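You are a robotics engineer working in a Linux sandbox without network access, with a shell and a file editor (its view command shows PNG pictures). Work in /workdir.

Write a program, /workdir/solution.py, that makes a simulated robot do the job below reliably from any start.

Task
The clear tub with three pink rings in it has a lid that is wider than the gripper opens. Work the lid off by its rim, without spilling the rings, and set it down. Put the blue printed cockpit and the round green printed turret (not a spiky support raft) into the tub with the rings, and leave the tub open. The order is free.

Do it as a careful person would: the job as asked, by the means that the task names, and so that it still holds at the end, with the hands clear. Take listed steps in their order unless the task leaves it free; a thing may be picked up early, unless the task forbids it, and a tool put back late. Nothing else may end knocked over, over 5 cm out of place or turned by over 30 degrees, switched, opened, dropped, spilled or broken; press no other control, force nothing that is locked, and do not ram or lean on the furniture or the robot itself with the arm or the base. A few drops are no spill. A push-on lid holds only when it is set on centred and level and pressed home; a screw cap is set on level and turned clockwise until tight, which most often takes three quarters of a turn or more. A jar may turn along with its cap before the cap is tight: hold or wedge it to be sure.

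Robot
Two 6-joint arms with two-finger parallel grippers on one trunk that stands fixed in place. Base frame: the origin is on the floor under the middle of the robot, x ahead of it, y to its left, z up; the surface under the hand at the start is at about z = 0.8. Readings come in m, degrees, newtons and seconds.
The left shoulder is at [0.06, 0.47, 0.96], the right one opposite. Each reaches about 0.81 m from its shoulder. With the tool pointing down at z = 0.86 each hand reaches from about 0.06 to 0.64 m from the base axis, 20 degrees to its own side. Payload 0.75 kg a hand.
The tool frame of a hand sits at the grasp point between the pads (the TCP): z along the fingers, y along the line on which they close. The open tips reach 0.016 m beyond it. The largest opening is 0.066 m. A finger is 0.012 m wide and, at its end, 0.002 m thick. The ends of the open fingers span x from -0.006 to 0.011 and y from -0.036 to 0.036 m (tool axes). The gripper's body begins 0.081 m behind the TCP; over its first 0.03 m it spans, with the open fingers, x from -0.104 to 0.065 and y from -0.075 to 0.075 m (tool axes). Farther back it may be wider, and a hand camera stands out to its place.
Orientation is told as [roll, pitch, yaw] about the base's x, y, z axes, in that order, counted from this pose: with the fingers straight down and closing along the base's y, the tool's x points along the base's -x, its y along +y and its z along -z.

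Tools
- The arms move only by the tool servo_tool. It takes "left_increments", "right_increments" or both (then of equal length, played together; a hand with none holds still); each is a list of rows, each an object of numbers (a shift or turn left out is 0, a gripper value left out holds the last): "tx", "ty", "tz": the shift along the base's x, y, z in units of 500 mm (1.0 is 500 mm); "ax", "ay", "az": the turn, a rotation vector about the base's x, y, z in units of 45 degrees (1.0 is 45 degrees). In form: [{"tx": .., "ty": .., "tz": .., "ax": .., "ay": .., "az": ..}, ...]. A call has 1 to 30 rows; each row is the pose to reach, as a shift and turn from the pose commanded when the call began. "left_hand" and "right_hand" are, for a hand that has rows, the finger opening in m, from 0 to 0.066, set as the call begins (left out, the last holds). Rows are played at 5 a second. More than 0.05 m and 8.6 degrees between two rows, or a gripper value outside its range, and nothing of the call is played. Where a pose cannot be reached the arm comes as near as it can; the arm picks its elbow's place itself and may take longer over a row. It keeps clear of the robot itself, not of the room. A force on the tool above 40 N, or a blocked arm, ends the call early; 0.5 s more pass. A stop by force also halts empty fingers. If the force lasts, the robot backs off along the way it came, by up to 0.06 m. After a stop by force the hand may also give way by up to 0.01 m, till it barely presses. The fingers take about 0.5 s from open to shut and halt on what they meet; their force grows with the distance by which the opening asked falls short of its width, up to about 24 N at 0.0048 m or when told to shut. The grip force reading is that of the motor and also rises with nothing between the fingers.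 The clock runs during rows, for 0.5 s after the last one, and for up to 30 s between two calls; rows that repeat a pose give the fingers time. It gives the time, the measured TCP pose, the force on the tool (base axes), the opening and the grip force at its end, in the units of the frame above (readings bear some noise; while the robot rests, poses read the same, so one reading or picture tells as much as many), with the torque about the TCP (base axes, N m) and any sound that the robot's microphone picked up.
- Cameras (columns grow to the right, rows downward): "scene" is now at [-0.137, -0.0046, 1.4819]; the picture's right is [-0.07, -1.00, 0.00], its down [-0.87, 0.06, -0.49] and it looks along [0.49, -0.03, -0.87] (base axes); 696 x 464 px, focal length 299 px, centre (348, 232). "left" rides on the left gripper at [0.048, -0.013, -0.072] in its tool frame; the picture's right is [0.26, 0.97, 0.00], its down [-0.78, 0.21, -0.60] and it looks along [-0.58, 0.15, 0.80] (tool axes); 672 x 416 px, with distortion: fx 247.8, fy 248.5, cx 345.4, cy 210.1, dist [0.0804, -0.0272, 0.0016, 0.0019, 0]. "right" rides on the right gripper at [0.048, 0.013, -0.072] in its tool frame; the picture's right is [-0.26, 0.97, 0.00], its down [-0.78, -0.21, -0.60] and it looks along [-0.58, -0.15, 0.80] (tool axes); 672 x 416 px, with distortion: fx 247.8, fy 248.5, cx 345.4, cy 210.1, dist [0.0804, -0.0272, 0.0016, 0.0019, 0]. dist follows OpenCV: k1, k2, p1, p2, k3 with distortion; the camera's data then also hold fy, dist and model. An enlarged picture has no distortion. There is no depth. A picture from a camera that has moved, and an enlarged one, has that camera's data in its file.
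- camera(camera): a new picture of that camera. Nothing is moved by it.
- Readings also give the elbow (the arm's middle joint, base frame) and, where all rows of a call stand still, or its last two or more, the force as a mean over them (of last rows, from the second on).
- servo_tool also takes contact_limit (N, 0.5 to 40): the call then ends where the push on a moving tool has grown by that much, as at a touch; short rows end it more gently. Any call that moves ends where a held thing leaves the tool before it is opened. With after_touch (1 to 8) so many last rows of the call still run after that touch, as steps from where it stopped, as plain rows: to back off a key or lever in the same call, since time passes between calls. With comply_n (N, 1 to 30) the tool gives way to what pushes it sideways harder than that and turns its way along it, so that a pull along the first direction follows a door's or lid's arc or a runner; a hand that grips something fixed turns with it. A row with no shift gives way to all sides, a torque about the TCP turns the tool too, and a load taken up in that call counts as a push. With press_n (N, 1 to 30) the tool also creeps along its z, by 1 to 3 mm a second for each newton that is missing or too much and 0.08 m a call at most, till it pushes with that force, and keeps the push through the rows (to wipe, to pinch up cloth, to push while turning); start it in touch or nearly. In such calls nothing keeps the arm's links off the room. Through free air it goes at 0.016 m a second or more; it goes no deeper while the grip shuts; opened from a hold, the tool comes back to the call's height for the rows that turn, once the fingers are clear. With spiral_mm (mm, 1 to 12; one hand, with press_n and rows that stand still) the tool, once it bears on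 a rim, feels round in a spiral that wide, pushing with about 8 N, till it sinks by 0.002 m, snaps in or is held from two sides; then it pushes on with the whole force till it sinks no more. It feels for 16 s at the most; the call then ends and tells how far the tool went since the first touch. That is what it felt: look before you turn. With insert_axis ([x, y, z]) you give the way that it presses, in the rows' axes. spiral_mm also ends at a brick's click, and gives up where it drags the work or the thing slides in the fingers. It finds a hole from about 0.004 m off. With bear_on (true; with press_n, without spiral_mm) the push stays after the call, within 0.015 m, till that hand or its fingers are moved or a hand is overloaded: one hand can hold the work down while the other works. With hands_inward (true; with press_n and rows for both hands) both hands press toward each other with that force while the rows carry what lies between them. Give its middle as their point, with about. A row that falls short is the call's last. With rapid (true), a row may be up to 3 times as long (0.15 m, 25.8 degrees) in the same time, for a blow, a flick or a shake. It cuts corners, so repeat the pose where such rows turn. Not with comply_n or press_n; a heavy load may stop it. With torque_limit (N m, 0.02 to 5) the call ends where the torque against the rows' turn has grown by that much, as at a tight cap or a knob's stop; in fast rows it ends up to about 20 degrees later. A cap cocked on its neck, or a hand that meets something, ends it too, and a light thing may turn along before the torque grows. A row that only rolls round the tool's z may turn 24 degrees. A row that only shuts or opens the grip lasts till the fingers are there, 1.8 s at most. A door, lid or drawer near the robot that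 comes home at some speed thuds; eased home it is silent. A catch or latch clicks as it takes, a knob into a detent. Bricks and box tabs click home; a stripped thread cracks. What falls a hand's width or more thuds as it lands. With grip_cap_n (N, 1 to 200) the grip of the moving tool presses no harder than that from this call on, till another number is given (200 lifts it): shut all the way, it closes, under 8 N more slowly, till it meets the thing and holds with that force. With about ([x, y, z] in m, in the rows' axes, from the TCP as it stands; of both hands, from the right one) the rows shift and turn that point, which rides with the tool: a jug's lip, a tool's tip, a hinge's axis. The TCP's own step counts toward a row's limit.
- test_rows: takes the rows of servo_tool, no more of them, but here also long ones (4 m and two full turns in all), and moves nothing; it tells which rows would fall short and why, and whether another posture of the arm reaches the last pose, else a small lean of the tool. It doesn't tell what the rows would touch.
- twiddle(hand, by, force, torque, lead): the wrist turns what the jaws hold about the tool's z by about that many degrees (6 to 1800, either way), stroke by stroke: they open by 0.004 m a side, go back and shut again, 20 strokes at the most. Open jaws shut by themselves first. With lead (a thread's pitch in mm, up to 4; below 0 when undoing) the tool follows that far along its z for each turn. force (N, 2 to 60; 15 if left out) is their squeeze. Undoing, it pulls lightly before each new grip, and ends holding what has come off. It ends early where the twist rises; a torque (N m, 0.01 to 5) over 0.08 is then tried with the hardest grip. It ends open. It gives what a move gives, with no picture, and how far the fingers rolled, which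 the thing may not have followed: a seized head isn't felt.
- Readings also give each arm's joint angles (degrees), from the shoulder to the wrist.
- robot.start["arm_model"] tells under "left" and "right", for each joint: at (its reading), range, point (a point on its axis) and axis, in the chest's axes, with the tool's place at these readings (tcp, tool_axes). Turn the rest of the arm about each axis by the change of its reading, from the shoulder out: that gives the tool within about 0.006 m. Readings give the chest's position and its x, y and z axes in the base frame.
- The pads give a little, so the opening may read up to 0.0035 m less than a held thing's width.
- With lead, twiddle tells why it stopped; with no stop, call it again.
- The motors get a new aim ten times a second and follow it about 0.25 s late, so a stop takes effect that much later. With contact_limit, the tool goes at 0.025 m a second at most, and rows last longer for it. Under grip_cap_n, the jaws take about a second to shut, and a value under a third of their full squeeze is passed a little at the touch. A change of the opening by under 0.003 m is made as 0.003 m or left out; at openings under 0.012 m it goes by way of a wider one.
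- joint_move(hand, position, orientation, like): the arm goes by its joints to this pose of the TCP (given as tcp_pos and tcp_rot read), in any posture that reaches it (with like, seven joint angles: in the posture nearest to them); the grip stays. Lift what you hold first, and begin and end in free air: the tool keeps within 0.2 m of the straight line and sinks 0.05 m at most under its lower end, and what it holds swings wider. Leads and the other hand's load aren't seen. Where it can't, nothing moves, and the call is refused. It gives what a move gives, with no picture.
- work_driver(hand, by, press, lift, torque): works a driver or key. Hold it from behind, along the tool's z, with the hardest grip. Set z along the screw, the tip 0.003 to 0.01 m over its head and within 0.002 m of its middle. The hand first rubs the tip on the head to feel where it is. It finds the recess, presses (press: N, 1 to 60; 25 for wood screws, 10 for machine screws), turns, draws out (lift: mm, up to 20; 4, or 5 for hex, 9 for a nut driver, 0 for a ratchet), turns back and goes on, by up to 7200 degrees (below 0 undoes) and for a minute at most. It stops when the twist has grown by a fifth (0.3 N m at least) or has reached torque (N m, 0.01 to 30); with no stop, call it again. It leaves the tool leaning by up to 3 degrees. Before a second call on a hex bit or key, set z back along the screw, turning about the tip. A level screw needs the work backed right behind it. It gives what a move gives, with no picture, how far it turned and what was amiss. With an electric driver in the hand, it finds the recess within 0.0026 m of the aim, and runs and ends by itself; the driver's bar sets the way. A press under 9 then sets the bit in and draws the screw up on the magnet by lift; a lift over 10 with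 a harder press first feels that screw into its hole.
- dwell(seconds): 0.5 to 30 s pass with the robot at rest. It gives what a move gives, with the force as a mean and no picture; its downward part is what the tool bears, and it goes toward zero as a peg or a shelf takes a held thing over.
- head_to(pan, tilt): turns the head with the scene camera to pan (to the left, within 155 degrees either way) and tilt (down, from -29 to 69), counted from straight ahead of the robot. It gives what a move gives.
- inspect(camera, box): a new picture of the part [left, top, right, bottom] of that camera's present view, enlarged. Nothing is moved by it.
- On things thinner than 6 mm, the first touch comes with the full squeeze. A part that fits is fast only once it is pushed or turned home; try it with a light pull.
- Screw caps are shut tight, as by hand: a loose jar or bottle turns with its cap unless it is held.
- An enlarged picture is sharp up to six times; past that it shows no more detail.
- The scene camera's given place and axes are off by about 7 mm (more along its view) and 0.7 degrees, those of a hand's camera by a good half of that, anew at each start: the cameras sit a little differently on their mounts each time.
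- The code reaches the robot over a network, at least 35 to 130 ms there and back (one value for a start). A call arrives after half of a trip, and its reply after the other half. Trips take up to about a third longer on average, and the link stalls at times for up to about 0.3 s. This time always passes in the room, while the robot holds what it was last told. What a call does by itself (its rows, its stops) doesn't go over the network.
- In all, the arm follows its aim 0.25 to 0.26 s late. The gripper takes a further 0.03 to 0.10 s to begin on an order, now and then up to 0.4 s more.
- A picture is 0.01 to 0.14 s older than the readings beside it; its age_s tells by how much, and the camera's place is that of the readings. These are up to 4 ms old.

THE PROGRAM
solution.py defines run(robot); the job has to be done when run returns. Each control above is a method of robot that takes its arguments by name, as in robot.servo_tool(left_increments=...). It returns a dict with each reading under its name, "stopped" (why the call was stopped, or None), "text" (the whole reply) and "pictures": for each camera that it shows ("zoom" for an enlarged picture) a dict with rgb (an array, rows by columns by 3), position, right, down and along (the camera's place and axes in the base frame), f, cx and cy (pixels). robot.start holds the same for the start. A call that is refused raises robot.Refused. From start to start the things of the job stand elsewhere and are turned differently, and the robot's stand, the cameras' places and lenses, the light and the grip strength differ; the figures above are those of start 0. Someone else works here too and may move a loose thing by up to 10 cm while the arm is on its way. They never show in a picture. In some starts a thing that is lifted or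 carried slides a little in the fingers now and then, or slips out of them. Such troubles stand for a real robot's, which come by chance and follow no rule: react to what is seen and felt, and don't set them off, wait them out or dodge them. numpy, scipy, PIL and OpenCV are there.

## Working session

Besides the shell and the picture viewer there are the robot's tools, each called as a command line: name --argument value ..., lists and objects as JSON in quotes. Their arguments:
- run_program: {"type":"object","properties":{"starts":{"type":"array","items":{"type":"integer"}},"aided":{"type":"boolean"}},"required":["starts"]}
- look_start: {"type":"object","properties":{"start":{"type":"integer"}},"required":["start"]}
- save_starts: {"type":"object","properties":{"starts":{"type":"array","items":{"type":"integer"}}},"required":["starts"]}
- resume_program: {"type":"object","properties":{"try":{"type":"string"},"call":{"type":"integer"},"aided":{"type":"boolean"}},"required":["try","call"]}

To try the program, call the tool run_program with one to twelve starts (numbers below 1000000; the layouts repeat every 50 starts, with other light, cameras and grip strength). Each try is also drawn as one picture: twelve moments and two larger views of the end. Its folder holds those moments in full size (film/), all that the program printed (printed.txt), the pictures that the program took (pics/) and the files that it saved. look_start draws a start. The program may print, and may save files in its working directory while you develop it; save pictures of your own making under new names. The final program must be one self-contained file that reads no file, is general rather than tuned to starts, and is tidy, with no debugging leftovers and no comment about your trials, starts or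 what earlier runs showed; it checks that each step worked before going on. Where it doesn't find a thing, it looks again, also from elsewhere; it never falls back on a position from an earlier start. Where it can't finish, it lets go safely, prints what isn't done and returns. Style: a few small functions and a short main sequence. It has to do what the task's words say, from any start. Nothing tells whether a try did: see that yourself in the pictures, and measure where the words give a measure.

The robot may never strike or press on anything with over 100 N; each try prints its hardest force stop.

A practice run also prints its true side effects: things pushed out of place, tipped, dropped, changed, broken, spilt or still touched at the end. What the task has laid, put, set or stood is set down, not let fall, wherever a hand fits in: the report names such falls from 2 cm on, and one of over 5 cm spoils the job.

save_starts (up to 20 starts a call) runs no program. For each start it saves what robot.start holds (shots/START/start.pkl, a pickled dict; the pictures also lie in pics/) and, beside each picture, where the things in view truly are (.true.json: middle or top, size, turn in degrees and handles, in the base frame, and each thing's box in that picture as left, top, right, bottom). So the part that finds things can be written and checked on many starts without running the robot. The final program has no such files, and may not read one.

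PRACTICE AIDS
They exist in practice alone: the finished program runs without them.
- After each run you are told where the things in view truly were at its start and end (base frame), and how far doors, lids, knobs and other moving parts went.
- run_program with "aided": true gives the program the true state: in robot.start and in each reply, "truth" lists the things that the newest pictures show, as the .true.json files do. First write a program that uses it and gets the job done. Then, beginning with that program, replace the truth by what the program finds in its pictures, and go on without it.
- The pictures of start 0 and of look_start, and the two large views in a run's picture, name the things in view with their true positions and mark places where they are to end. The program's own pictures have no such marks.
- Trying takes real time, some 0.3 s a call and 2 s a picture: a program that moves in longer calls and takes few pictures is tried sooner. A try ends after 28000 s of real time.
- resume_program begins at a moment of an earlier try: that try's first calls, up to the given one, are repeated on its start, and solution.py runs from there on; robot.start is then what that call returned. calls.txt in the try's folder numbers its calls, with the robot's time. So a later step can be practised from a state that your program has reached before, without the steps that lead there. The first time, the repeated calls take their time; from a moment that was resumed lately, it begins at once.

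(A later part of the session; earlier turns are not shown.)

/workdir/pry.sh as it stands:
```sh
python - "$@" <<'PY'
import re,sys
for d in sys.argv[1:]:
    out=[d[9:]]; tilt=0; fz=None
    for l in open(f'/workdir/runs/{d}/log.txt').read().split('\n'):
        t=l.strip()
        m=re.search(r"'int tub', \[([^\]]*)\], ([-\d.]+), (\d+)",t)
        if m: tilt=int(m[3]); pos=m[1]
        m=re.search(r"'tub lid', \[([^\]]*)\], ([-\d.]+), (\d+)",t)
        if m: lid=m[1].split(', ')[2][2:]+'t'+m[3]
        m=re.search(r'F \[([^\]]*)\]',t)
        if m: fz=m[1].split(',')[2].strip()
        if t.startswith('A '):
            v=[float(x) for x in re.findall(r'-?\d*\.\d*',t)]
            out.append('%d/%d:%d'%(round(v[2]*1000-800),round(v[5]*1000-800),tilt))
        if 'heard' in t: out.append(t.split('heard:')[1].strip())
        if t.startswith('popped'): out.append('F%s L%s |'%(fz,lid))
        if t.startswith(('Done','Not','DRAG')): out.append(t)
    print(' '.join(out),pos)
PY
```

run_program --starts '[257958,22457,33,5003,5011,5018,5021,5026,5031,5033,5036,5039]' --aided true

```text
start 257958: the program ran to its end; ended at 137 s after 131 calls; force stops 0; side effects: none; picture: runs/050_start257958/film.png
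truly, at the start (base frame, m): print tub middle [0.38, -0.2, 0.836], turned -90.0 degrees; printed cockpit middle [0.352, 0.168, 0.812], turned -38.0 degrees; printed turret middle [0.562, 0.015, 0.814], turned -23.0 degrees; print tub lid middle [0.38, -0.2, 0.87], turned -90.0 degrees; printed collar middle [0.343, -0.253, 0.825], turned -91.0 degrees; printed collar middle [0.343, -0.201, 0.825], turned -91.0 degrees; printed collar middle [0.344, -0.149, 0.825], turned -91.0 degrees; support raft middle [0.535, -0.425, 0.812], turned -50.0 degrees; printed hull middle [0.6, -0.33, 0.815], turned -90.0 degrees; plastic scraper middle [0.598, -0.16, 0.803], turned -15.0 degrees; support raft middle [0.535, 0.105, 0.81], turned -110.0 degrees; turret print middle [0.64, 0.032, 0.921], turned -90.0 degrees; cockpit print middle [0.64, -0.03, 0.918], turned -90.0 degrees; beaker middle [0.64, -0.5, 0.845], turned -90.0 degrees; loaded build plate middle [0.64, 0.0, 0.856], turned -90.0 degrees; masking tape middle [0.54, -0.575, 0.809], turned -90.0 degrees
truly, at the end (base frame, m): print tub middle [0.38, -0.194, 0.836], turned -92.0 degrees; printed cockpit middle [0.352, 0.168, 0.812], turned -38.0 degrees; printed turret middle [0.562, 0.015, 0.814], turned -23.0 degrees; print tub lid middle [0.386, -0.433, 0.805], turned -91.0 degrees; printed collar middle [0.341, -0.247, 0.825], turned -93.0 degrees; support raft middle [0.535, -0.425, 0.812], turned -50.0 degrees; printed collar middle [0.343, -0.194, 0.825], turned -93.0 degrees; masking tape middle [0.54, -0.575, 0.809], turned -90.0 degrees; printed collar middle [0.346, -0.142, 0.825], turned -93.0 degrees; printed collar middle [0.57, 0.56, 0.813], turned -50.0 degrees; beaker middle [0.64, -0.5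, 0.845], turned -90.0 degrees; printed hull middle [0.6, -0.33, 0.815], turned -90.0 degrees; sponge middle [0.56, -0.66, 0.816]
truly, parts that move: kitchen scale tare button slides from 0 (shut) to 2 (open) mm: -0 at the start, -0 to -0 on the way, -0 at the end; stirrer knob turns from 0 (shut) to 180 (open) degrees: 0 at the start, 0 to 0 on the way, 0 at the end
Done True ['pop']

start 22457: the program ran to its end; ended at 141 s after 131 calls; force stops 0; side effects: none; picture: runs/050_start22457/film.png
truly, at the start (base frame, m): print tub middle [0.38, -0.2, 0.836], turned -90.0 degrees; printed cockpit middle [0.274, 0.133, 0.812], turned 63.0 degrees; printed turret middle [0.471, 0.124, 0.814], turned 72.0 degrees; print tub lid middle [0.38, -0.2, 0.87], turned -90.0 degrees; printed collar middle [0.343, -0.253, 0.825], turned -91.0 degrees; printed collar middle [0.343, -0.201, 0.825], turned -91.0 degrees; printed collar middle [0.344, -0.149, 0.825], turned -91.0 degrees; support raft middle [0.535, -0.425, 0.812], turned -50.0 degrees; printed hull middle [0.6, -0.33, 0.815], turned -90.0 degrees; support raft middle [0.535, 0.105, 0.81], turned -110.0 degrees; plastic scraper middle [0.598, -0.16, 0.803], turned -15.0 degrees; turret print middle [0.64, 0.032, 0.921], turned -90.0 degrees; cockpit print middle [0.64, -0.03, 0.918], turned -90.0 degrees; loaded build plate middle [0.64, 0.0, 0.856], turned -90.0 degrees; sanding block middle [0.704, -0.22, 0.815], turned -90.0 degrees; beaker middle [0.64, -0.5, 0.845], turned -90.0 degrees
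truly, at the end (base frame, m): print tub middle [0.38, -0.199, 0.836], turned -90.0 degrees; printed cockpit middle [0.274, 0.133, 0.812], turned 63.0 degrees; printed turret middle [0.471, 0.124, 0.814], turned 72.0 degrees; print tub lid middle [0.38, -0.446, 0.805], turned -90.0 degrees; printed collar middle [0.343, -0.252, 0.825], turned -91.0 degrees; printed collar middle [0.344, -0.2, 0.825], turned -91.0 degrees; support raft middle [0.535, -0.425, 0.812], turned -50.0 degrees; masking tape middle [0.54, -0.575, 0.809], turned -90.0 degrees; printed collar middle [0.344, -0.148, 0.825], turned -91.0 degrees; printed collar middle [0.57, 0.56, 0.813], turned -50.0 degrees; printed hull middle [0.6, -0.33, 0.815], turned -90.0 degrees; beaker middle [0.64, -0.5, 0.845], turned -90.0 degrees; sponge middle [0.56, -0.66, 0.816]
truly, parts that move: kitchen scale tare button slides from 0 (shut) to 2 (open) mm: -0 at the start, -0 to -0 on the way, -0 at the end; stirrer knob turns from 0 (shut) to 180 (open) degrees: 0 at the start, 0 to 0 on the way, 0 at the end
Done True ['pop']

start 33: the program ran to its end; ended at 148 s after 149 calls; force stops 0; side effects: none; picture: runs/050_start33/film.png
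truly, at the start (base frame, m): print tub middle [0.43, -0.15, 0.836], turned -90.0 degrees; printed cockpit middle [0.391, 0.086, 0.812], turned -115.0 degrees; printed turret middle [0.496, 0.221, 0.814], turned 33.0 degrees; print tub lid middle [0.43, -0.15, 0.87], turned -90.0 degrees; printed collar middle [0.393, -0.203, 0.825], turned -91.0 degrees; printed collar middle [0.393, -0.151, 0.825], turned -91.0 degrees; printed collar middle [0.394, -0.099, 0.825], turned -91.0 degrees; support raft middle [0.585, 0.155, 0.81], turned -110.0 degrees; turret print middle [0.69, 0.082, 0.921], turned -90.0 degrees; cockpit print middle [0.69, 0.02, 0.918], turned -90.0 degrees; support raft middle [0.585, -0.375, 0.812], turned -50.0 degrees; loaded build plate middle [0.69, 0.05, 0.856], turned -90.0 degrees
truly, at the end (base frame, m): print tub middle [0.431, -0.143, 0.836], turned -89.0 degrees; printed cockpit middle [0.391, 0.086, 0.812], turned -115.0 degrees; printed turret middle [0.496, 0.221, 0.814], turned 33.0 degrees; print tub lid middle [0.451, -0.393, 0.805], turned -87.0 degrees; printed collar middle [0.394, -0.197, 0.825], turned -90.0 degrees; support raft middle [0.585, -0.375, 0.812], turned -50.0 degrees; printed collar middle [0.394, -0.145, 0.825], turned -90.0 degrees; masking tape middle [0.59, -0.525, 0.809], turned -90.0 degrees; printed collar middle [0.395, -0.093, 0.825], turned -90.0 degrees; sponge middle [0.61, -0.61, 0.816]
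truly, parts that move: kitchen scale tare button slides from 0 (shut) to 2 (open) mm: -0 at the start, -0 to -0 on the way, -0 at the end; stirrer knob turns from 0 (shut) to 180 (open) degrees: 0 at the start, 0 to 0 on the way, 0 at the end
Done True ['pop']

start 5003: the program ran to its end; ended at 139 s after 132 calls; force stops 0; side effects: none; picture: runs/050_start5003/film.png
truly, at the start (base frame, m): print tub middle [0.33, -0.1, 0.836], turned -90.0 degrees; printed cockpit middle [0.245, 0.162, 0.812], turned -73.0 degrees; printed turret middle [0.466, 0.134, 0.814], turned 128.0 degrees; print tub lid middle [0.33, -0.1, 0.87], turned -90.0 degrees; printed collar middle [0.293, -0.153, 0.825], turned -91.0 degrees; printed collar middle [0.293, -0.101, 0.825], turned -91.0 degrees; printed collar middle [0.294, -0.049, 0.825], turned -91.0 degrees; support raft middle [0.485, 0.205, 0.81], turned -110.0 degrees; printed hull middle [0.55, -0.23, 0.815], turned -90.0 degrees; support raft middle [0.485, -0.325, 0.812], turned -50.0 degrees; cockpit print middle [0.59, 0.07, 0.918], turned -90.0 degrees; turret print middle [0.59, 0.132, 0.921], turned -90.0 degrees; plastic scraper middle [0.548, -0.059, 0.803], turned -15.0 degrees; loaded build plate middle [0.59, 0.1, 0.856], turned -90.0 degrees; sanding block middle [0.654, -0.12, 0.815], turned -90.0 degrees; beaker middle [0.59, -0.4, 0.845], turned -90.0 degrees
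truly, at the end (base frame, m): print tub middle [0.332, -0.101, 0.836], turned -90.0 degrees; printed cockpit middle [0.245, 0.162, 0.812], turned -73.0 degrees; printed turret middle [0.466, 0.134, 0.814], turned 128.0 degrees; print tub lid middle [0.334, -0.347, 0.805], turned -90.0 degrees; masking tape middle [0.49, -0.475, 0.809], turned -90.0 degrees; support raft middle [0.485, -0.325, 0.812], turned -50.0 degrees; sponge middle [0.51, -0.56, 0.816]; printed collar middle [0.294, -0.154, 0.825], turned -91.0 degrees; beaker middle [0.59, -0.4, 0.845], turned -90.0 degrees; steel parts tray middle [0.57, 0.35, 0.81], turned -88.0 degrees; printed collar middle [0.52, 0.66, 0.813], turned -50.0 degrees; support raft middle [0.485, 0.205, 0.81], turned -110.0 degrees; printed cockpit middle [0.57, 0.31, 0.814], turned -70.0 degrees; stirring bar middle [0.61, -0.53, 0.805], turned -70.0 degrees; printed collar middle [0.296, -0.102, 0.825], turned -91.0 degrees; printed hull middle [0.55, -0.23, 0.815], turned -90.0 degrees
truly, parts that move: kitchen scale tare button slides from 0 (shut) to 2 (open) mm: -0 at the start, -0 to -0 on the way, -0 at the end; stirrer knob turns from 0 (shut) to 180 (open) degrees: 0 at the start, 0 to 0 on the way, 0 at the end
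Done True ['pop']

start 5011: the program ran to its end; ended at 139 s after 132 calls; force stops 0; side effects: none; picture: runs/050_start5011/film.png
truly, at the start (base frame, m): print tub middle [0.33, -0.2, 0.836], turned -90.0 degrees; printed cockpit middle [0.377, 0.183, 0.812], turned -128.0 degrees; printed turret middle [0.418, -0.027, 0.814], turned 63.0 degrees; print tub lid middle [0.33, -0.2, 0.87], turned -90.0 degrees; printed collar middle [0.293, -0.253, 0.825], turned -91.0 degrees; printed collar middle [0.294, -0.149, 0.825], turned -91.0 degrees; printed collar middle [0.293, -0.201, 0.825], turned -91.0 degrees; support raft middle [0.485, 0.105, 0.81], turned -110.0 degrees; turret print middle [0.59, 0.032, 0.921], turned -90.0 degrees; cockpit print middle [0.59, -0.03, 0.918], turned -90.0 degrees; loaded build plate middle [0.59, 0.0, 0.856], turned -90.0 degrees; support raft middle [0.485, -0.425, 0.812], turned -50.0 degrees; printed hull middle [0.55, -0.33, 0.815], turned -90.0 degrees; plastic scraper middle [0.548, -0.159, 0.803], turned -15.0 degrees; printed cockpit middle [0.57, 0.21, 0.814], turned -70.0 degrees; beaker middle [0.59, -0.5, 0.845], turned -90.0 degrees
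truly, at the end (base frame, m): print tub middle [0.33, -0.2, 0.836], turned -91.0 degrees; printed cockpit middle [0.377, 0.183, 0.812], turned -128.0 degrees; printed turret middle [0.418, -0.027, 0.814], turned 63.0 degrees; print tub lid middle [0.33, -0.447, 0.805], turned -92.0 degrees; printed collar middle [0.291, -0.252, 0.825], turned -92.0 degrees; support raft middle [0.485, -0.425, 0.812], turned -50.0 degrees; masking tape middle [0.49, -0.575, 0.809], turned -90.0 degrees; printed collar middle [0.293, -0.201, 0.825], turned -92.0 degrees; beaker middle [0.59, -0.5, 0.845], turned -90.0 degrees; printed collar middle [0.52, 0.56, 0.813], turned -50.0 degrees; printed hull middle [0.55, -0.33, 0.815], turned -90.0 degrees; printed collar middle [0.295, -0.148, 0.825], turned -92.0 degrees; sponge middle [0.51, -0.66, 0.816]; support raft middle [0.61, 0.4, 0.808], turned -25.0 degrees; curing chamber door middle [0.694, 0.546, 0.948], turned to 0.0 degrees (shut 0.0, open 115.0)
truly, parts that move: curing chamber door turns from 0 (shut) to 115 (open) degrees: 0 at the start, 0 to 0 on the way, 0 at the end; kitchen scale tare button slides from 0 (shut) to 2 (open) mm: -0 at the start, -0 to -0 on the way, -0 at the end; stirrer knob turns from 0 (shut) to 180 (open) degrees: 0 at the start, 0 to 0 on the way, 0 at the end
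Done True ['pop']

start 5018: the program ran to its end; ended at 146 s after 137 calls; force stops 0; side effects: none; picture: runs/050_start5018/film.png
truly, at the start (base frame, m): print tub middle [0.38, -0.2, 0.836], turned -90.0 degrees; printed cockpit middle [0.382, 0.082, 0.812], turned -177.0 degrees; printed turret middle [0.442, -0.056, 0.814], turned 116.0 degrees; print tub lid middle [0.38, -0.2, 0.87], turned -90.0 degrees; printed collar middle [0.344, -0.149, 0.825], turned -91.0 degrees; printed collar middle [0.343, -0.253, 0.825], turned -91.0 degrees; support raft middle [0.535, 0.105, 0.81], turned -110.0 degrees; printed collar middle [0.343, -0.201, 0.825], turned -91.0 degrees; turret print middle [0.64, 0.032, 0.921], turned -90.0 degrees; cockpit print middle [0.64, -0.03, 0.918], turned -90.0 degrees; loaded build plate middle [0.64, 0.0, 0.856], turned -90.0 degrees; printed cockpit middle [0.62, 0.21, 0.814], turned -70.0 degrees; support raft middle [0.535, -0.425, 0.812], turned -50.0 degrees
truly, at the end (base frame, m): print tub middle [0.379, -0.201, 0.836], turned -89.0 degrees; printed cockpit middle [0.382, 0.082, 0.812], turned -177.0 degrees; printed turret middle [0.442, -0.037, 0.814], turned 116.0 degrees; print tub lid middle [0.382, -0.449, 0.805], turned -89.0 degrees; printed collar middle [0.342, -0.254, 0.825], turned -91.0 degrees; printed collar middle [0.342, -0.203, 0.825], turned -91.0 degrees; support raft middle [0.535, -0.425, 0.812], turned -50.0 degrees; masking tape middle [0.54, -0.575, 0.809], turned -90.0 degrees; printed collar middle [0.343, -0.151, 0.825], turned -90.0 degrees; printed collar middle [0.57, 0.56, 0.813], turned -50.0 degrees; printed hull middle [0.6, -0.33, 0.815], turned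 -90.0 degrees; beaker middle [0.64, -0.5, 0.845], turned -90.0 degrees; sponge middle [0.56, -0.66, 0.816]
truly, parts that move: kitchen scale tare button slides from 0 (shut) to 2 (open) mm: -0 at the start, -0 to -0 on the way, -0 at the end; stirrer knob turns from 0 (shut) to 180 (open) degrees: 0 at the start, 0 to 0 on the way, 0 at the end
Done True ['pop']

start 5021: the program ran to its end; ended at 141 s after 136 calls; force stops 0; side effects: none; picture: runs/050_start5021/film.png
truly, at the start (base frame, m): print tub middle [0.43, -0.2, 0.836], turned -90.0 degrees; printed cockpit middle [0.315, 0.108, 0.812], turned -64.0 degrees; printed turret middle [0.424, 0.058, 0.814], turned 117.0 degrees; print tub lid middle [0.43, -0.2, 0.87], turned -90.0 degrees; printed collar middle [0.393, -0.253, 0.825], turned -91.0 degrees; printed collar middle [0.393, -0.201, 0.825], turned -91.0 degrees; support raft middle [0.585, -0.425, 0.812], turned -50.0 degrees; printed collar middle [0.394, -0.149, 0.825], turned -91.0 degrees; printed hull middle [0.65, -0.33, 0.815], turned -90.0 degrees; masking tape middle [0.59, -0.575, 0.809], turned -90.0 degrees; beaker middle [0.69, -0.5, 0.845], turned -90.0 degrees; support raft middle [0.585, 0.105, 0.81], turned -110.0 degrees; plastic scraper middle [0.648, -0.159, 0.803], turned -15.0 degrees; sponge middle [0.61, -0.66, 0.816]; sanding block middle [0.754, -0.22, 0.815], turned -90.0 degrees; turret print middle [0.69, 0.032, 0.921], turned -90.0 degrees
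truly, at the end (base frame, m): print tub middle [0.432, -0.203, 0.836], turned -88.0 degrees; printed cockpit middle [0.315, 0.108, 0.812], turned -64.0 degrees; printed turret middle [0.424, 0.058, 0.814], turned 117.0 degrees; print tub lid middle [0.446, -0.499, 0.805], turned -88.0 degrees; printed collar middle [0.397, -0.257, 0.825], turned -88.0 degrees; printed collar middle [0.396, -0.205, 0.825], turned -89.0 degrees; support raft middle [0.585, -0.425, 0.812], turned -50.0 degrees; printed collar middle [0.395, -0.153, 0.825], turned -89.0 degrees; masking tape middle [0.59, -0.575, 0.809], turned -90.0 degrees
truly, parts that move: kitchen scale tare button slides from 0 (shut) to 2 (open) mm: -0 at the start, -0 to -0 on the way, -0 at the end; stirrer knob turns from 0 (shut) to 180 (open) degrees: 0 at the start, 0 to 0 on the way, 0 at the end
Done True ['pop']

start 5026: the program ran to its end; ended at 143 s after 136 calls; force stops 0; side effects: none; picture: runs/050_start5026/film.png
truly, at the start (base frame, m): print tub middle [0.38, -0.2, 0.836], turned -90.0 degrees; printed cockpit middle [0.466, 0.147, 0.812], turned 5.0 degrees; printed turret middle [0.556, 0.018, 0.814], turned -99.0 degrees; print tub lid middle [0.38, -0.2, 0.87], turned -90.0 degrees; printed collar middle [0.343, -0.253, 0.825], turned -91.0 degrees; printed collar middle [0.343, -0.201, 0.825], turned -91.0 degrees; printed collar middle [0.344, -0.149, 0.825], turned -91.0 degrees; support raft middle [0.535, -0.425, 0.812], turned -50.0 degrees; printed hull middle [0.6, -0.33, 0.815], turned -90.0 degrees; support raft middle [0.535, 0.105, 0.81], turned -110.0 degrees; plastic scraper middle [0.598, -0.16, 0.803], turned -15.0 degrees; turret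 print middle [0.64, 0.032, 0.921], turned -90.0 degrees; cockpit print middle [0.64, -0.03, 0.918], turned -90.0 degrees; loaded build plate middle [0.64, 0.0, 0.856], turned -90.0 degrees; sanding block middle [0.704, -0.22, 0.815], turned -90.0 degrees
truly, at the end (base frame, m): print tub middle [0.379, -0.198, 0.836], turned -90.0 degrees; printed cockpit middle [0.466, 0.147, 0.812], turned 5.0 degrees; printed turret middle [0.556, 0.018, 0.814], turned -99.0 degrees; print tub lid middle [0.38, -0.44, 0.805], turned -91.0 degrees; printed collar middle [0.341, -0.252, 0.825], turned -91.0 degrees; printed collar middle [0.342, -0.2, 0.825], turned -91.0 degrees; support raft middle [0.535, -0.425, 0.812], turned -50.0 degrees; masking tape middle [0.54, -0.575, 0.809], turned -90.0 degrees; printed collar middle [0.343, -0.148, 0.825], turned -91.0 degrees; printed collar middle [0.57, 0.56, 0.813], turned -50.0 degrees; printed hull middle [0.6, -0.33, 0.815], turned -90.0 degrees; beaker middle [0.64, -0.5, 0.845], turned -90.0 degrees; sponge middle [0.56, -0.66, 0.816]
truly, parts that move: kitchen scale tare button slides from 0 (shut) to 2 (open) mm: -0 at the start, -0 to -0 on the way, -0 at the end; stirrer knob turns from 0 (shut) to 180 (open) degrees: 0 at the start, 0 to 0 on the way, 0 at the end
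Done True ['pop']

start 5031: the program ran to its end; ended at 139 s after 136 calls; force stops 0; side effects: none; picture: runs/050_start5031/film.png
truly, at the start (base frame, m): print tub middle [0.43, -0.1, 0.836], turned -90.0 degrees; printed cockpit middle [0.437, 0.245, 0.812], turned 52.0 degrees; printed turret middle [0.493, 0.179, 0.814], turned 169.0 degrees; print tub lid middle [0.43, -0.1, 0.87], turned -90.0 degrees; printed collar middle [0.393, -0.101, 0.825], turned -91.0 degrees; printed collar middle [0.393, -0.153, 0.825], turned -91.0 degrees; printed collar middle [0.394, -0.049, 0.825], turned -91.0 degrees; support raft middle [0.585, 0.205, 0.81], turned -110.0 degrees; turret print middle [0.69, 0.132, 0.921], turned -90.0 degrees; cockpit print middle [0.69, 0.07, 0.918], turned -90.0 degrees
truly, at the end (base frame, m): print tub middle [0.432, -0.101, 0.836], turned -89.0 degrees; printed cockpit middle [0.437, 0.245, 0.812], turned 52.0 degrees; printed turret middle [0.493, 0.179, 0.814], turned 169.0 degrees; print tub lid middle [0.43, -0.349, 0.805], turned -90.0 degrees; printed collar middle [0.395, -0.154, 0.825], turned -91.0 degrees; masking tape middle [0.59, -0.475, 0.809], turned -90.0 degrees; support raft middle [0.585, -0.325, 0.812], turned -50.0 degrees; sponge middle [0.61, -0.56, 0.816]; printed collar middle [0.396, -0.102, 0.825], turned -90.0 degrees
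truly, parts that move: kitchen scale tare button slides from 0 (shut) to 2 (open) mm: -0 at the start, -0 to -0 on the way, -0 at the end; stirrer knob turns from 0 (shut) to 180 (open) degrees: 0 at the start, 0 to 0 on the way, 0 at the end
Done True ['pop']

start 5033: the program ran to its end; ended at 227 s after 256 calls; force stops 0; side effects: none; picture: runs/050_start5033/film.png
truly, at the start (base frame, m): print tub middle [0.43, -0.15, 0.836], turned -90.0 degrees; printed cockpit middle [0.391, 0.086, 0.812], turned -115.0 degrees; printed turret middle [0.496, 0.221, 0.814], turned 33.0 degrees; print tub lid middle [0.43, -0.15, 0.87], turned -90.0 degrees; printed collar middle [0.393, -0.151, 0.825], turned -91.0 degrees; printed collar middle [0.393, -0.203, 0.825], turned -91.0 degrees; printed collar middle [0.394, -0.099, 0.825], turned -91.0 degrees; support raft middle [0.585, 0.155, 0.81], turned -110.0 degrees; support raft middle [0.585, -0.375, 0.812], turned -50.0 degrees; plastic scraper middle [0.648, -0.11, 0.803], turned -15.0 degrees; turret print middle [0.69, 0.082, 0.921], turned -90.0 degrees; printed hull middle [0.65, -0.28, 0.815], turned -90.0 degrees; cockpit print middle [0.69, 0.02, 0.918], turned -90.0 degrees
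truly, at the end (base frame, m): print tub middle [0.442, -0.143, 0.836], turned -90.0 degrees; printed cockpit middle [0.391, 0.086, 0.812], turned -115.0 degrees; printed turret middle [0.496, 0.221, 0.814], turned 33.0 degrees; print tub lid middle [0.453, -0.391, 0.805], turned -89.0 degrees; support raft middle [0.585, -0.375, 0.812], turned -50.0 degrees; printed collar middle [0.495, -0.199, 0.825], turned -91.0 degrees; masking tape middle [0.59, -0.525, 0.809], turned -90.0 degrees; printed collar middle [0.496, -0.145, 0.825], turned -90.0 degrees; sponge middle [0.61, -0.61, 0.816]
truly, parts that move: kitchen scale tare button slides from 0 (shut) to 2 (open) mm: -0 at the start, -0 to -0 on the way, -0 at the end; stirrer knob turns from 0 (shut) to 180 (open) degrees: 0 at the start, 0 to 0 on the way, 0 at the end
Done True ['pop']

start 5036: the program ran to its end; ended at 139 s after 136 calls; force stops 0; side effects: none; picture: runs/050_start5036/film.png
truly, at the start (base frame, m): print tub middle [0.38, -0.15, 0.836], turned -90.0 degrees; printed cockpit middle [0.371, 0.059, 0.812], turned 36.0 degrees; printed turret middle [0.45, 0.16, 0.814], turned -72.0 degrees; print tub lid middle [0.38, -0.15, 0.87], turned -90.0 degrees; printed collar middle [0.344, -0.099, 0.825], turned -91.0 degrees; printed collar middle [0.343, -0.151, 0.825], turned -91.0 degrees; printed collar middle [0.343, -0.203, 0.825], turned -91.0 degrees; support raft middle [0.535, 0.155, 0.81], turned -110.0 degrees; turret print middle [0.64, 0.082, 0.921], turned -90.0 degrees; cockpit print middle [0.64, 0.02, 0.918], turned -90.0 degrees; loaded build plate middle [0.64, 0.05, 0.856], turned -90.0 degrees; printed cockpit middle [0.62, 0.26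, 0.814], turned -70.0 degrees; steel parts tray middle [0.62, 0.3, 0.81], turned -88.0 degrees; plastic scraper middle [0.598, -0.109, 0.803], turned -15.0 degrees
truly, at the end (base frame, m): print tub middle [0.382, -0.147, 0.836], turned -90.0 degrees; printed cockpit middle [0.371, 0.059, 0.812], turned 36.0 degrees; printed turret middle [0.45, 0.16, 0.814], turned -72.0 degrees; print tub lid middle [0.379, -0.396, 0.805], turned -91.0 degrees; printed collar middle [0.344, -0.201, 0.825], turned -91.0 degrees; support raft middle [0.535, -0.375, 0.812], turned -50.0 degrees; masking tape middle [0.54, -0.525, 0.809], turned -90.0 degrees; printed collar middle [0.346, -0.148, 0.825], turned -91.0 degrees; sponge middle [0.56, -0.61, 0.816]; beaker middle [0.64, -0.45, 0.845], turned -90.0 degrees; printed collar middle [0.57, 0.61, 0.813], turned -50.0 degrees; printed collar middle [0.347, -0.096, 0.825], turned -91.0 degrees; printed hull middle [0.6, -0.28, 0.815], turned -90.0 degrees
truly, parts that move: kitchen scale tare button slides from 0 (shut) to 2 (open) mm: -0 at the start, -0 to -0 on the way, -0 at the end; stirrer knob turns from 0 (shut) to 180 (open) degrees: 0 at the start, 0 to 0 on the way, 0 at the end
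Done True ['pop']

start 5039: the program ran to its end; ended at 137 s after 135 calls; force stops 0; side effects: none; picture: runs/050_start5039/film.png
truly, at the start (base frame, m): print tub middle [0.33, -0.2, 0.836], turned -90.0 degrees; printed cockpit middle [0.303, 0.196, 0.812], turned -174.0 degrees; printed turret middle [0.393, -0.045, 0.814], turned -103.0 degrees; print tub lid middle [0.33, -0.2, 0.87], turned -90.0 degrees; printed collar middle [0.294, -0.149, 0.825], turned -91.0 degrees; printed collar middle [0.293, -0.253, 0.825], turned -91.0 degrees; printed collar middle [0.293, -0.201, 0.825], turned -91.0 degrees; support raft middle [0.485, 0.105, 0.81], turned -110.0 degrees; turret print middle [0.59, 0.032, 0.921], turned -90.0 degrees; cockpit print middle [0.59, -0.03, 0.918], turned -90.0 degrees; loaded build plate middle [0.59, 0.0, 0.856], turned -90.0 degrees; support raft middle [0.485, -0.425, 0.812], turned -50.0 degrees; printed hull middle [0.55, -0.33, 0.815], turned -90.0 degrees; plastic scraper middle [0.548, -0.16, 0.803], turned -15.0 degrees; printed cockpit middle [0.57, 0.21, 0.814], turned -70.0 degrees; steel parts tray middle [0.57, 0.25, 0.81], turned -88.0 degrees
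truly, at the end (base frame, m): print tub middle [0.331, -0.202, 0.836], turned -90.0 degrees; printed cockpit middle [0.303, 0.196, 0.812], turned -174.0 degrees; printed turret middle [0.394, -0.03, 0.814], turned -102.0 degrees; print tub lid middle [0.341, -0.451, 0.805], turned -89.0 degrees; printed collar middle [0.294, -0.256, 0.825], turned -91.0 degrees; support raft middle [0.485, -0.425, 0.812], turned -50.0 degrees; masking tape middle [0.49, -0.575, 0.809], turned -90.0 degrees; printed collar middle [0.294, -0.203, 0.825], turned -91.0 degrees; printed collar middle [0.52, 0.56, 0.813], turned -50.0 degrees; beaker middle [0.59, -0.5, 0.845], turned -90.0 degrees; printed hull middle [0.55, -0.33, 0.815], turned -90.0 degrees; printed collar middle [0.295, -0.152, 0.825], turned -91.0 degrees; sponge middle [0.51, -0.66, 0.816]; support raft middle [0.61, 0.4, 0.808], turned -25.0 degrees; curing chamber door middle [0.694, 0.545, 0.948], turned to 0.0 degrees (shut 0.0, open 115.0)
truly, parts that move: curing chamber door turns from 0 (shut) to 115 (open) degrees: 0 at the start, 0 to 0 on the way, 0 at the end; kitchen scale tare button slides from 0 (shut) to 2 (open) mm: -0 at the start, -0 to -0 on the way, -0 at the end; stirrer knob turns from 0 (shut) to 180 (open) degrees: 0 at the start, 0 to 0 on the way, 0 at the end
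Done True ['pop']
```

```bash
cd /workdir; ./pry.sh $(ls runs | grep ^050); grep -E 'CAM' runs/050*/log.txt | cut -c1-200
```

```text
22457 35/38:0 34/41:0 pop 34/44:0 35/50:1 F4.3 L873t2 | Done True ['pop'] 0.38, -0.199, 0.836
257958 33/37:0 34/42:0 34/44:0 pop 32/46:0 32/50:0 F3.5 L871t1 | Done True ['pop'] 0.38, -0.194, 0.836
33 36/39:2 36/43:2 36/47:2 36/50:2 36/54:1 36/58:2 36/62:4 38/67:7 39/70:8 40/74:10 pop 33/72:1 F8.1 L878t4 | Done True ['pop'] 0.431, -0.143, 0.836
5003 35/39:0 35/42:0 35/46:0 34/48:0 pop 32/50:0 31/54:0 F4.8 L872t1 | Done True ['pop'] 0.332, -0.101, 0.836
5011 36/38:1 33/40:0 34/45:0 34/48:0 pop 34/53:0 35/58:0 F4.3 L874t2 | Done True ['pop'] 0.33, -0.2, 0.836
5018 38/40:1 35/42:0 34/45:0 34/49:0 34/52:0 pop 34/56:0 35/61:0 F3.9 L874t2 | Done True ['pop'] 0.379, -0.201, 0.836
5021 38/40:1 34/41:0 34/44:0 34/48:0 pop 34/52:0 34/56:0 F3.2 L873t2 | Done True ['pop'] 0.432, -0.203, 0.836
5026 38/41:2 36/42:1 35/45:1 34/49:0 pop 34/52:0 35/57:1 F4.2 L874t2 | Done True ['pop'] 0.379, -0.198, 0.836
5031 36/39:0 36/43:0 36/46:0 35/50:0 35/54:0 pop 34/57:0 34/61:0 F6.9 L873t2 | Done True ['pop'] 0.432, -0.101, 0.836
5033 36/39:2 37/44:2 36/47:2 36/51:2 35/54:2 35/57:0 35/61:4 36/65:6 37/69:7 38/73:10 38/76:12 36/77:12 36/80:14 36/82:15 35/84:17 F7.6 L887t17 | 40/44:1 40/47:1 40/51:1 41/55:1 40/58:1 42/63:1 41/66:4 42/70:7 42/73:8 40/75:8 39/77:6 36/78:0 35/80:0 36/83:0 36/86:0 F7.6 L87t0 | 44/47:3 43/49:6 43/53:9 44/57:11 41/59:11 41/63:14 41/66:14 41/70:14 40/73:15 41/77:16 41/80:17 41/83:18 pop 40/86:18 F8.7 L886t18 | DRAGGED [-0.003  0.006] DRAGGED [ 0.004 -0.008] Done True ['pop'] 0.442, -0.143, 0.836
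5036 35/38:0 35/42:0 35/46:0 34/49:0 34/53:0 34/57:0 pop 34/60:0 F8.3 L872t1 | Done True ['pop'] 0.382, -0.147, 0.836
5039 38/41:2 37/44:1 36/46:1 36/50:1 36/54:0 pop 36/58:1 37/63:1 F3.6 L874t3 | Done True ['pop'] 0.331, -0.202, 0.836
```

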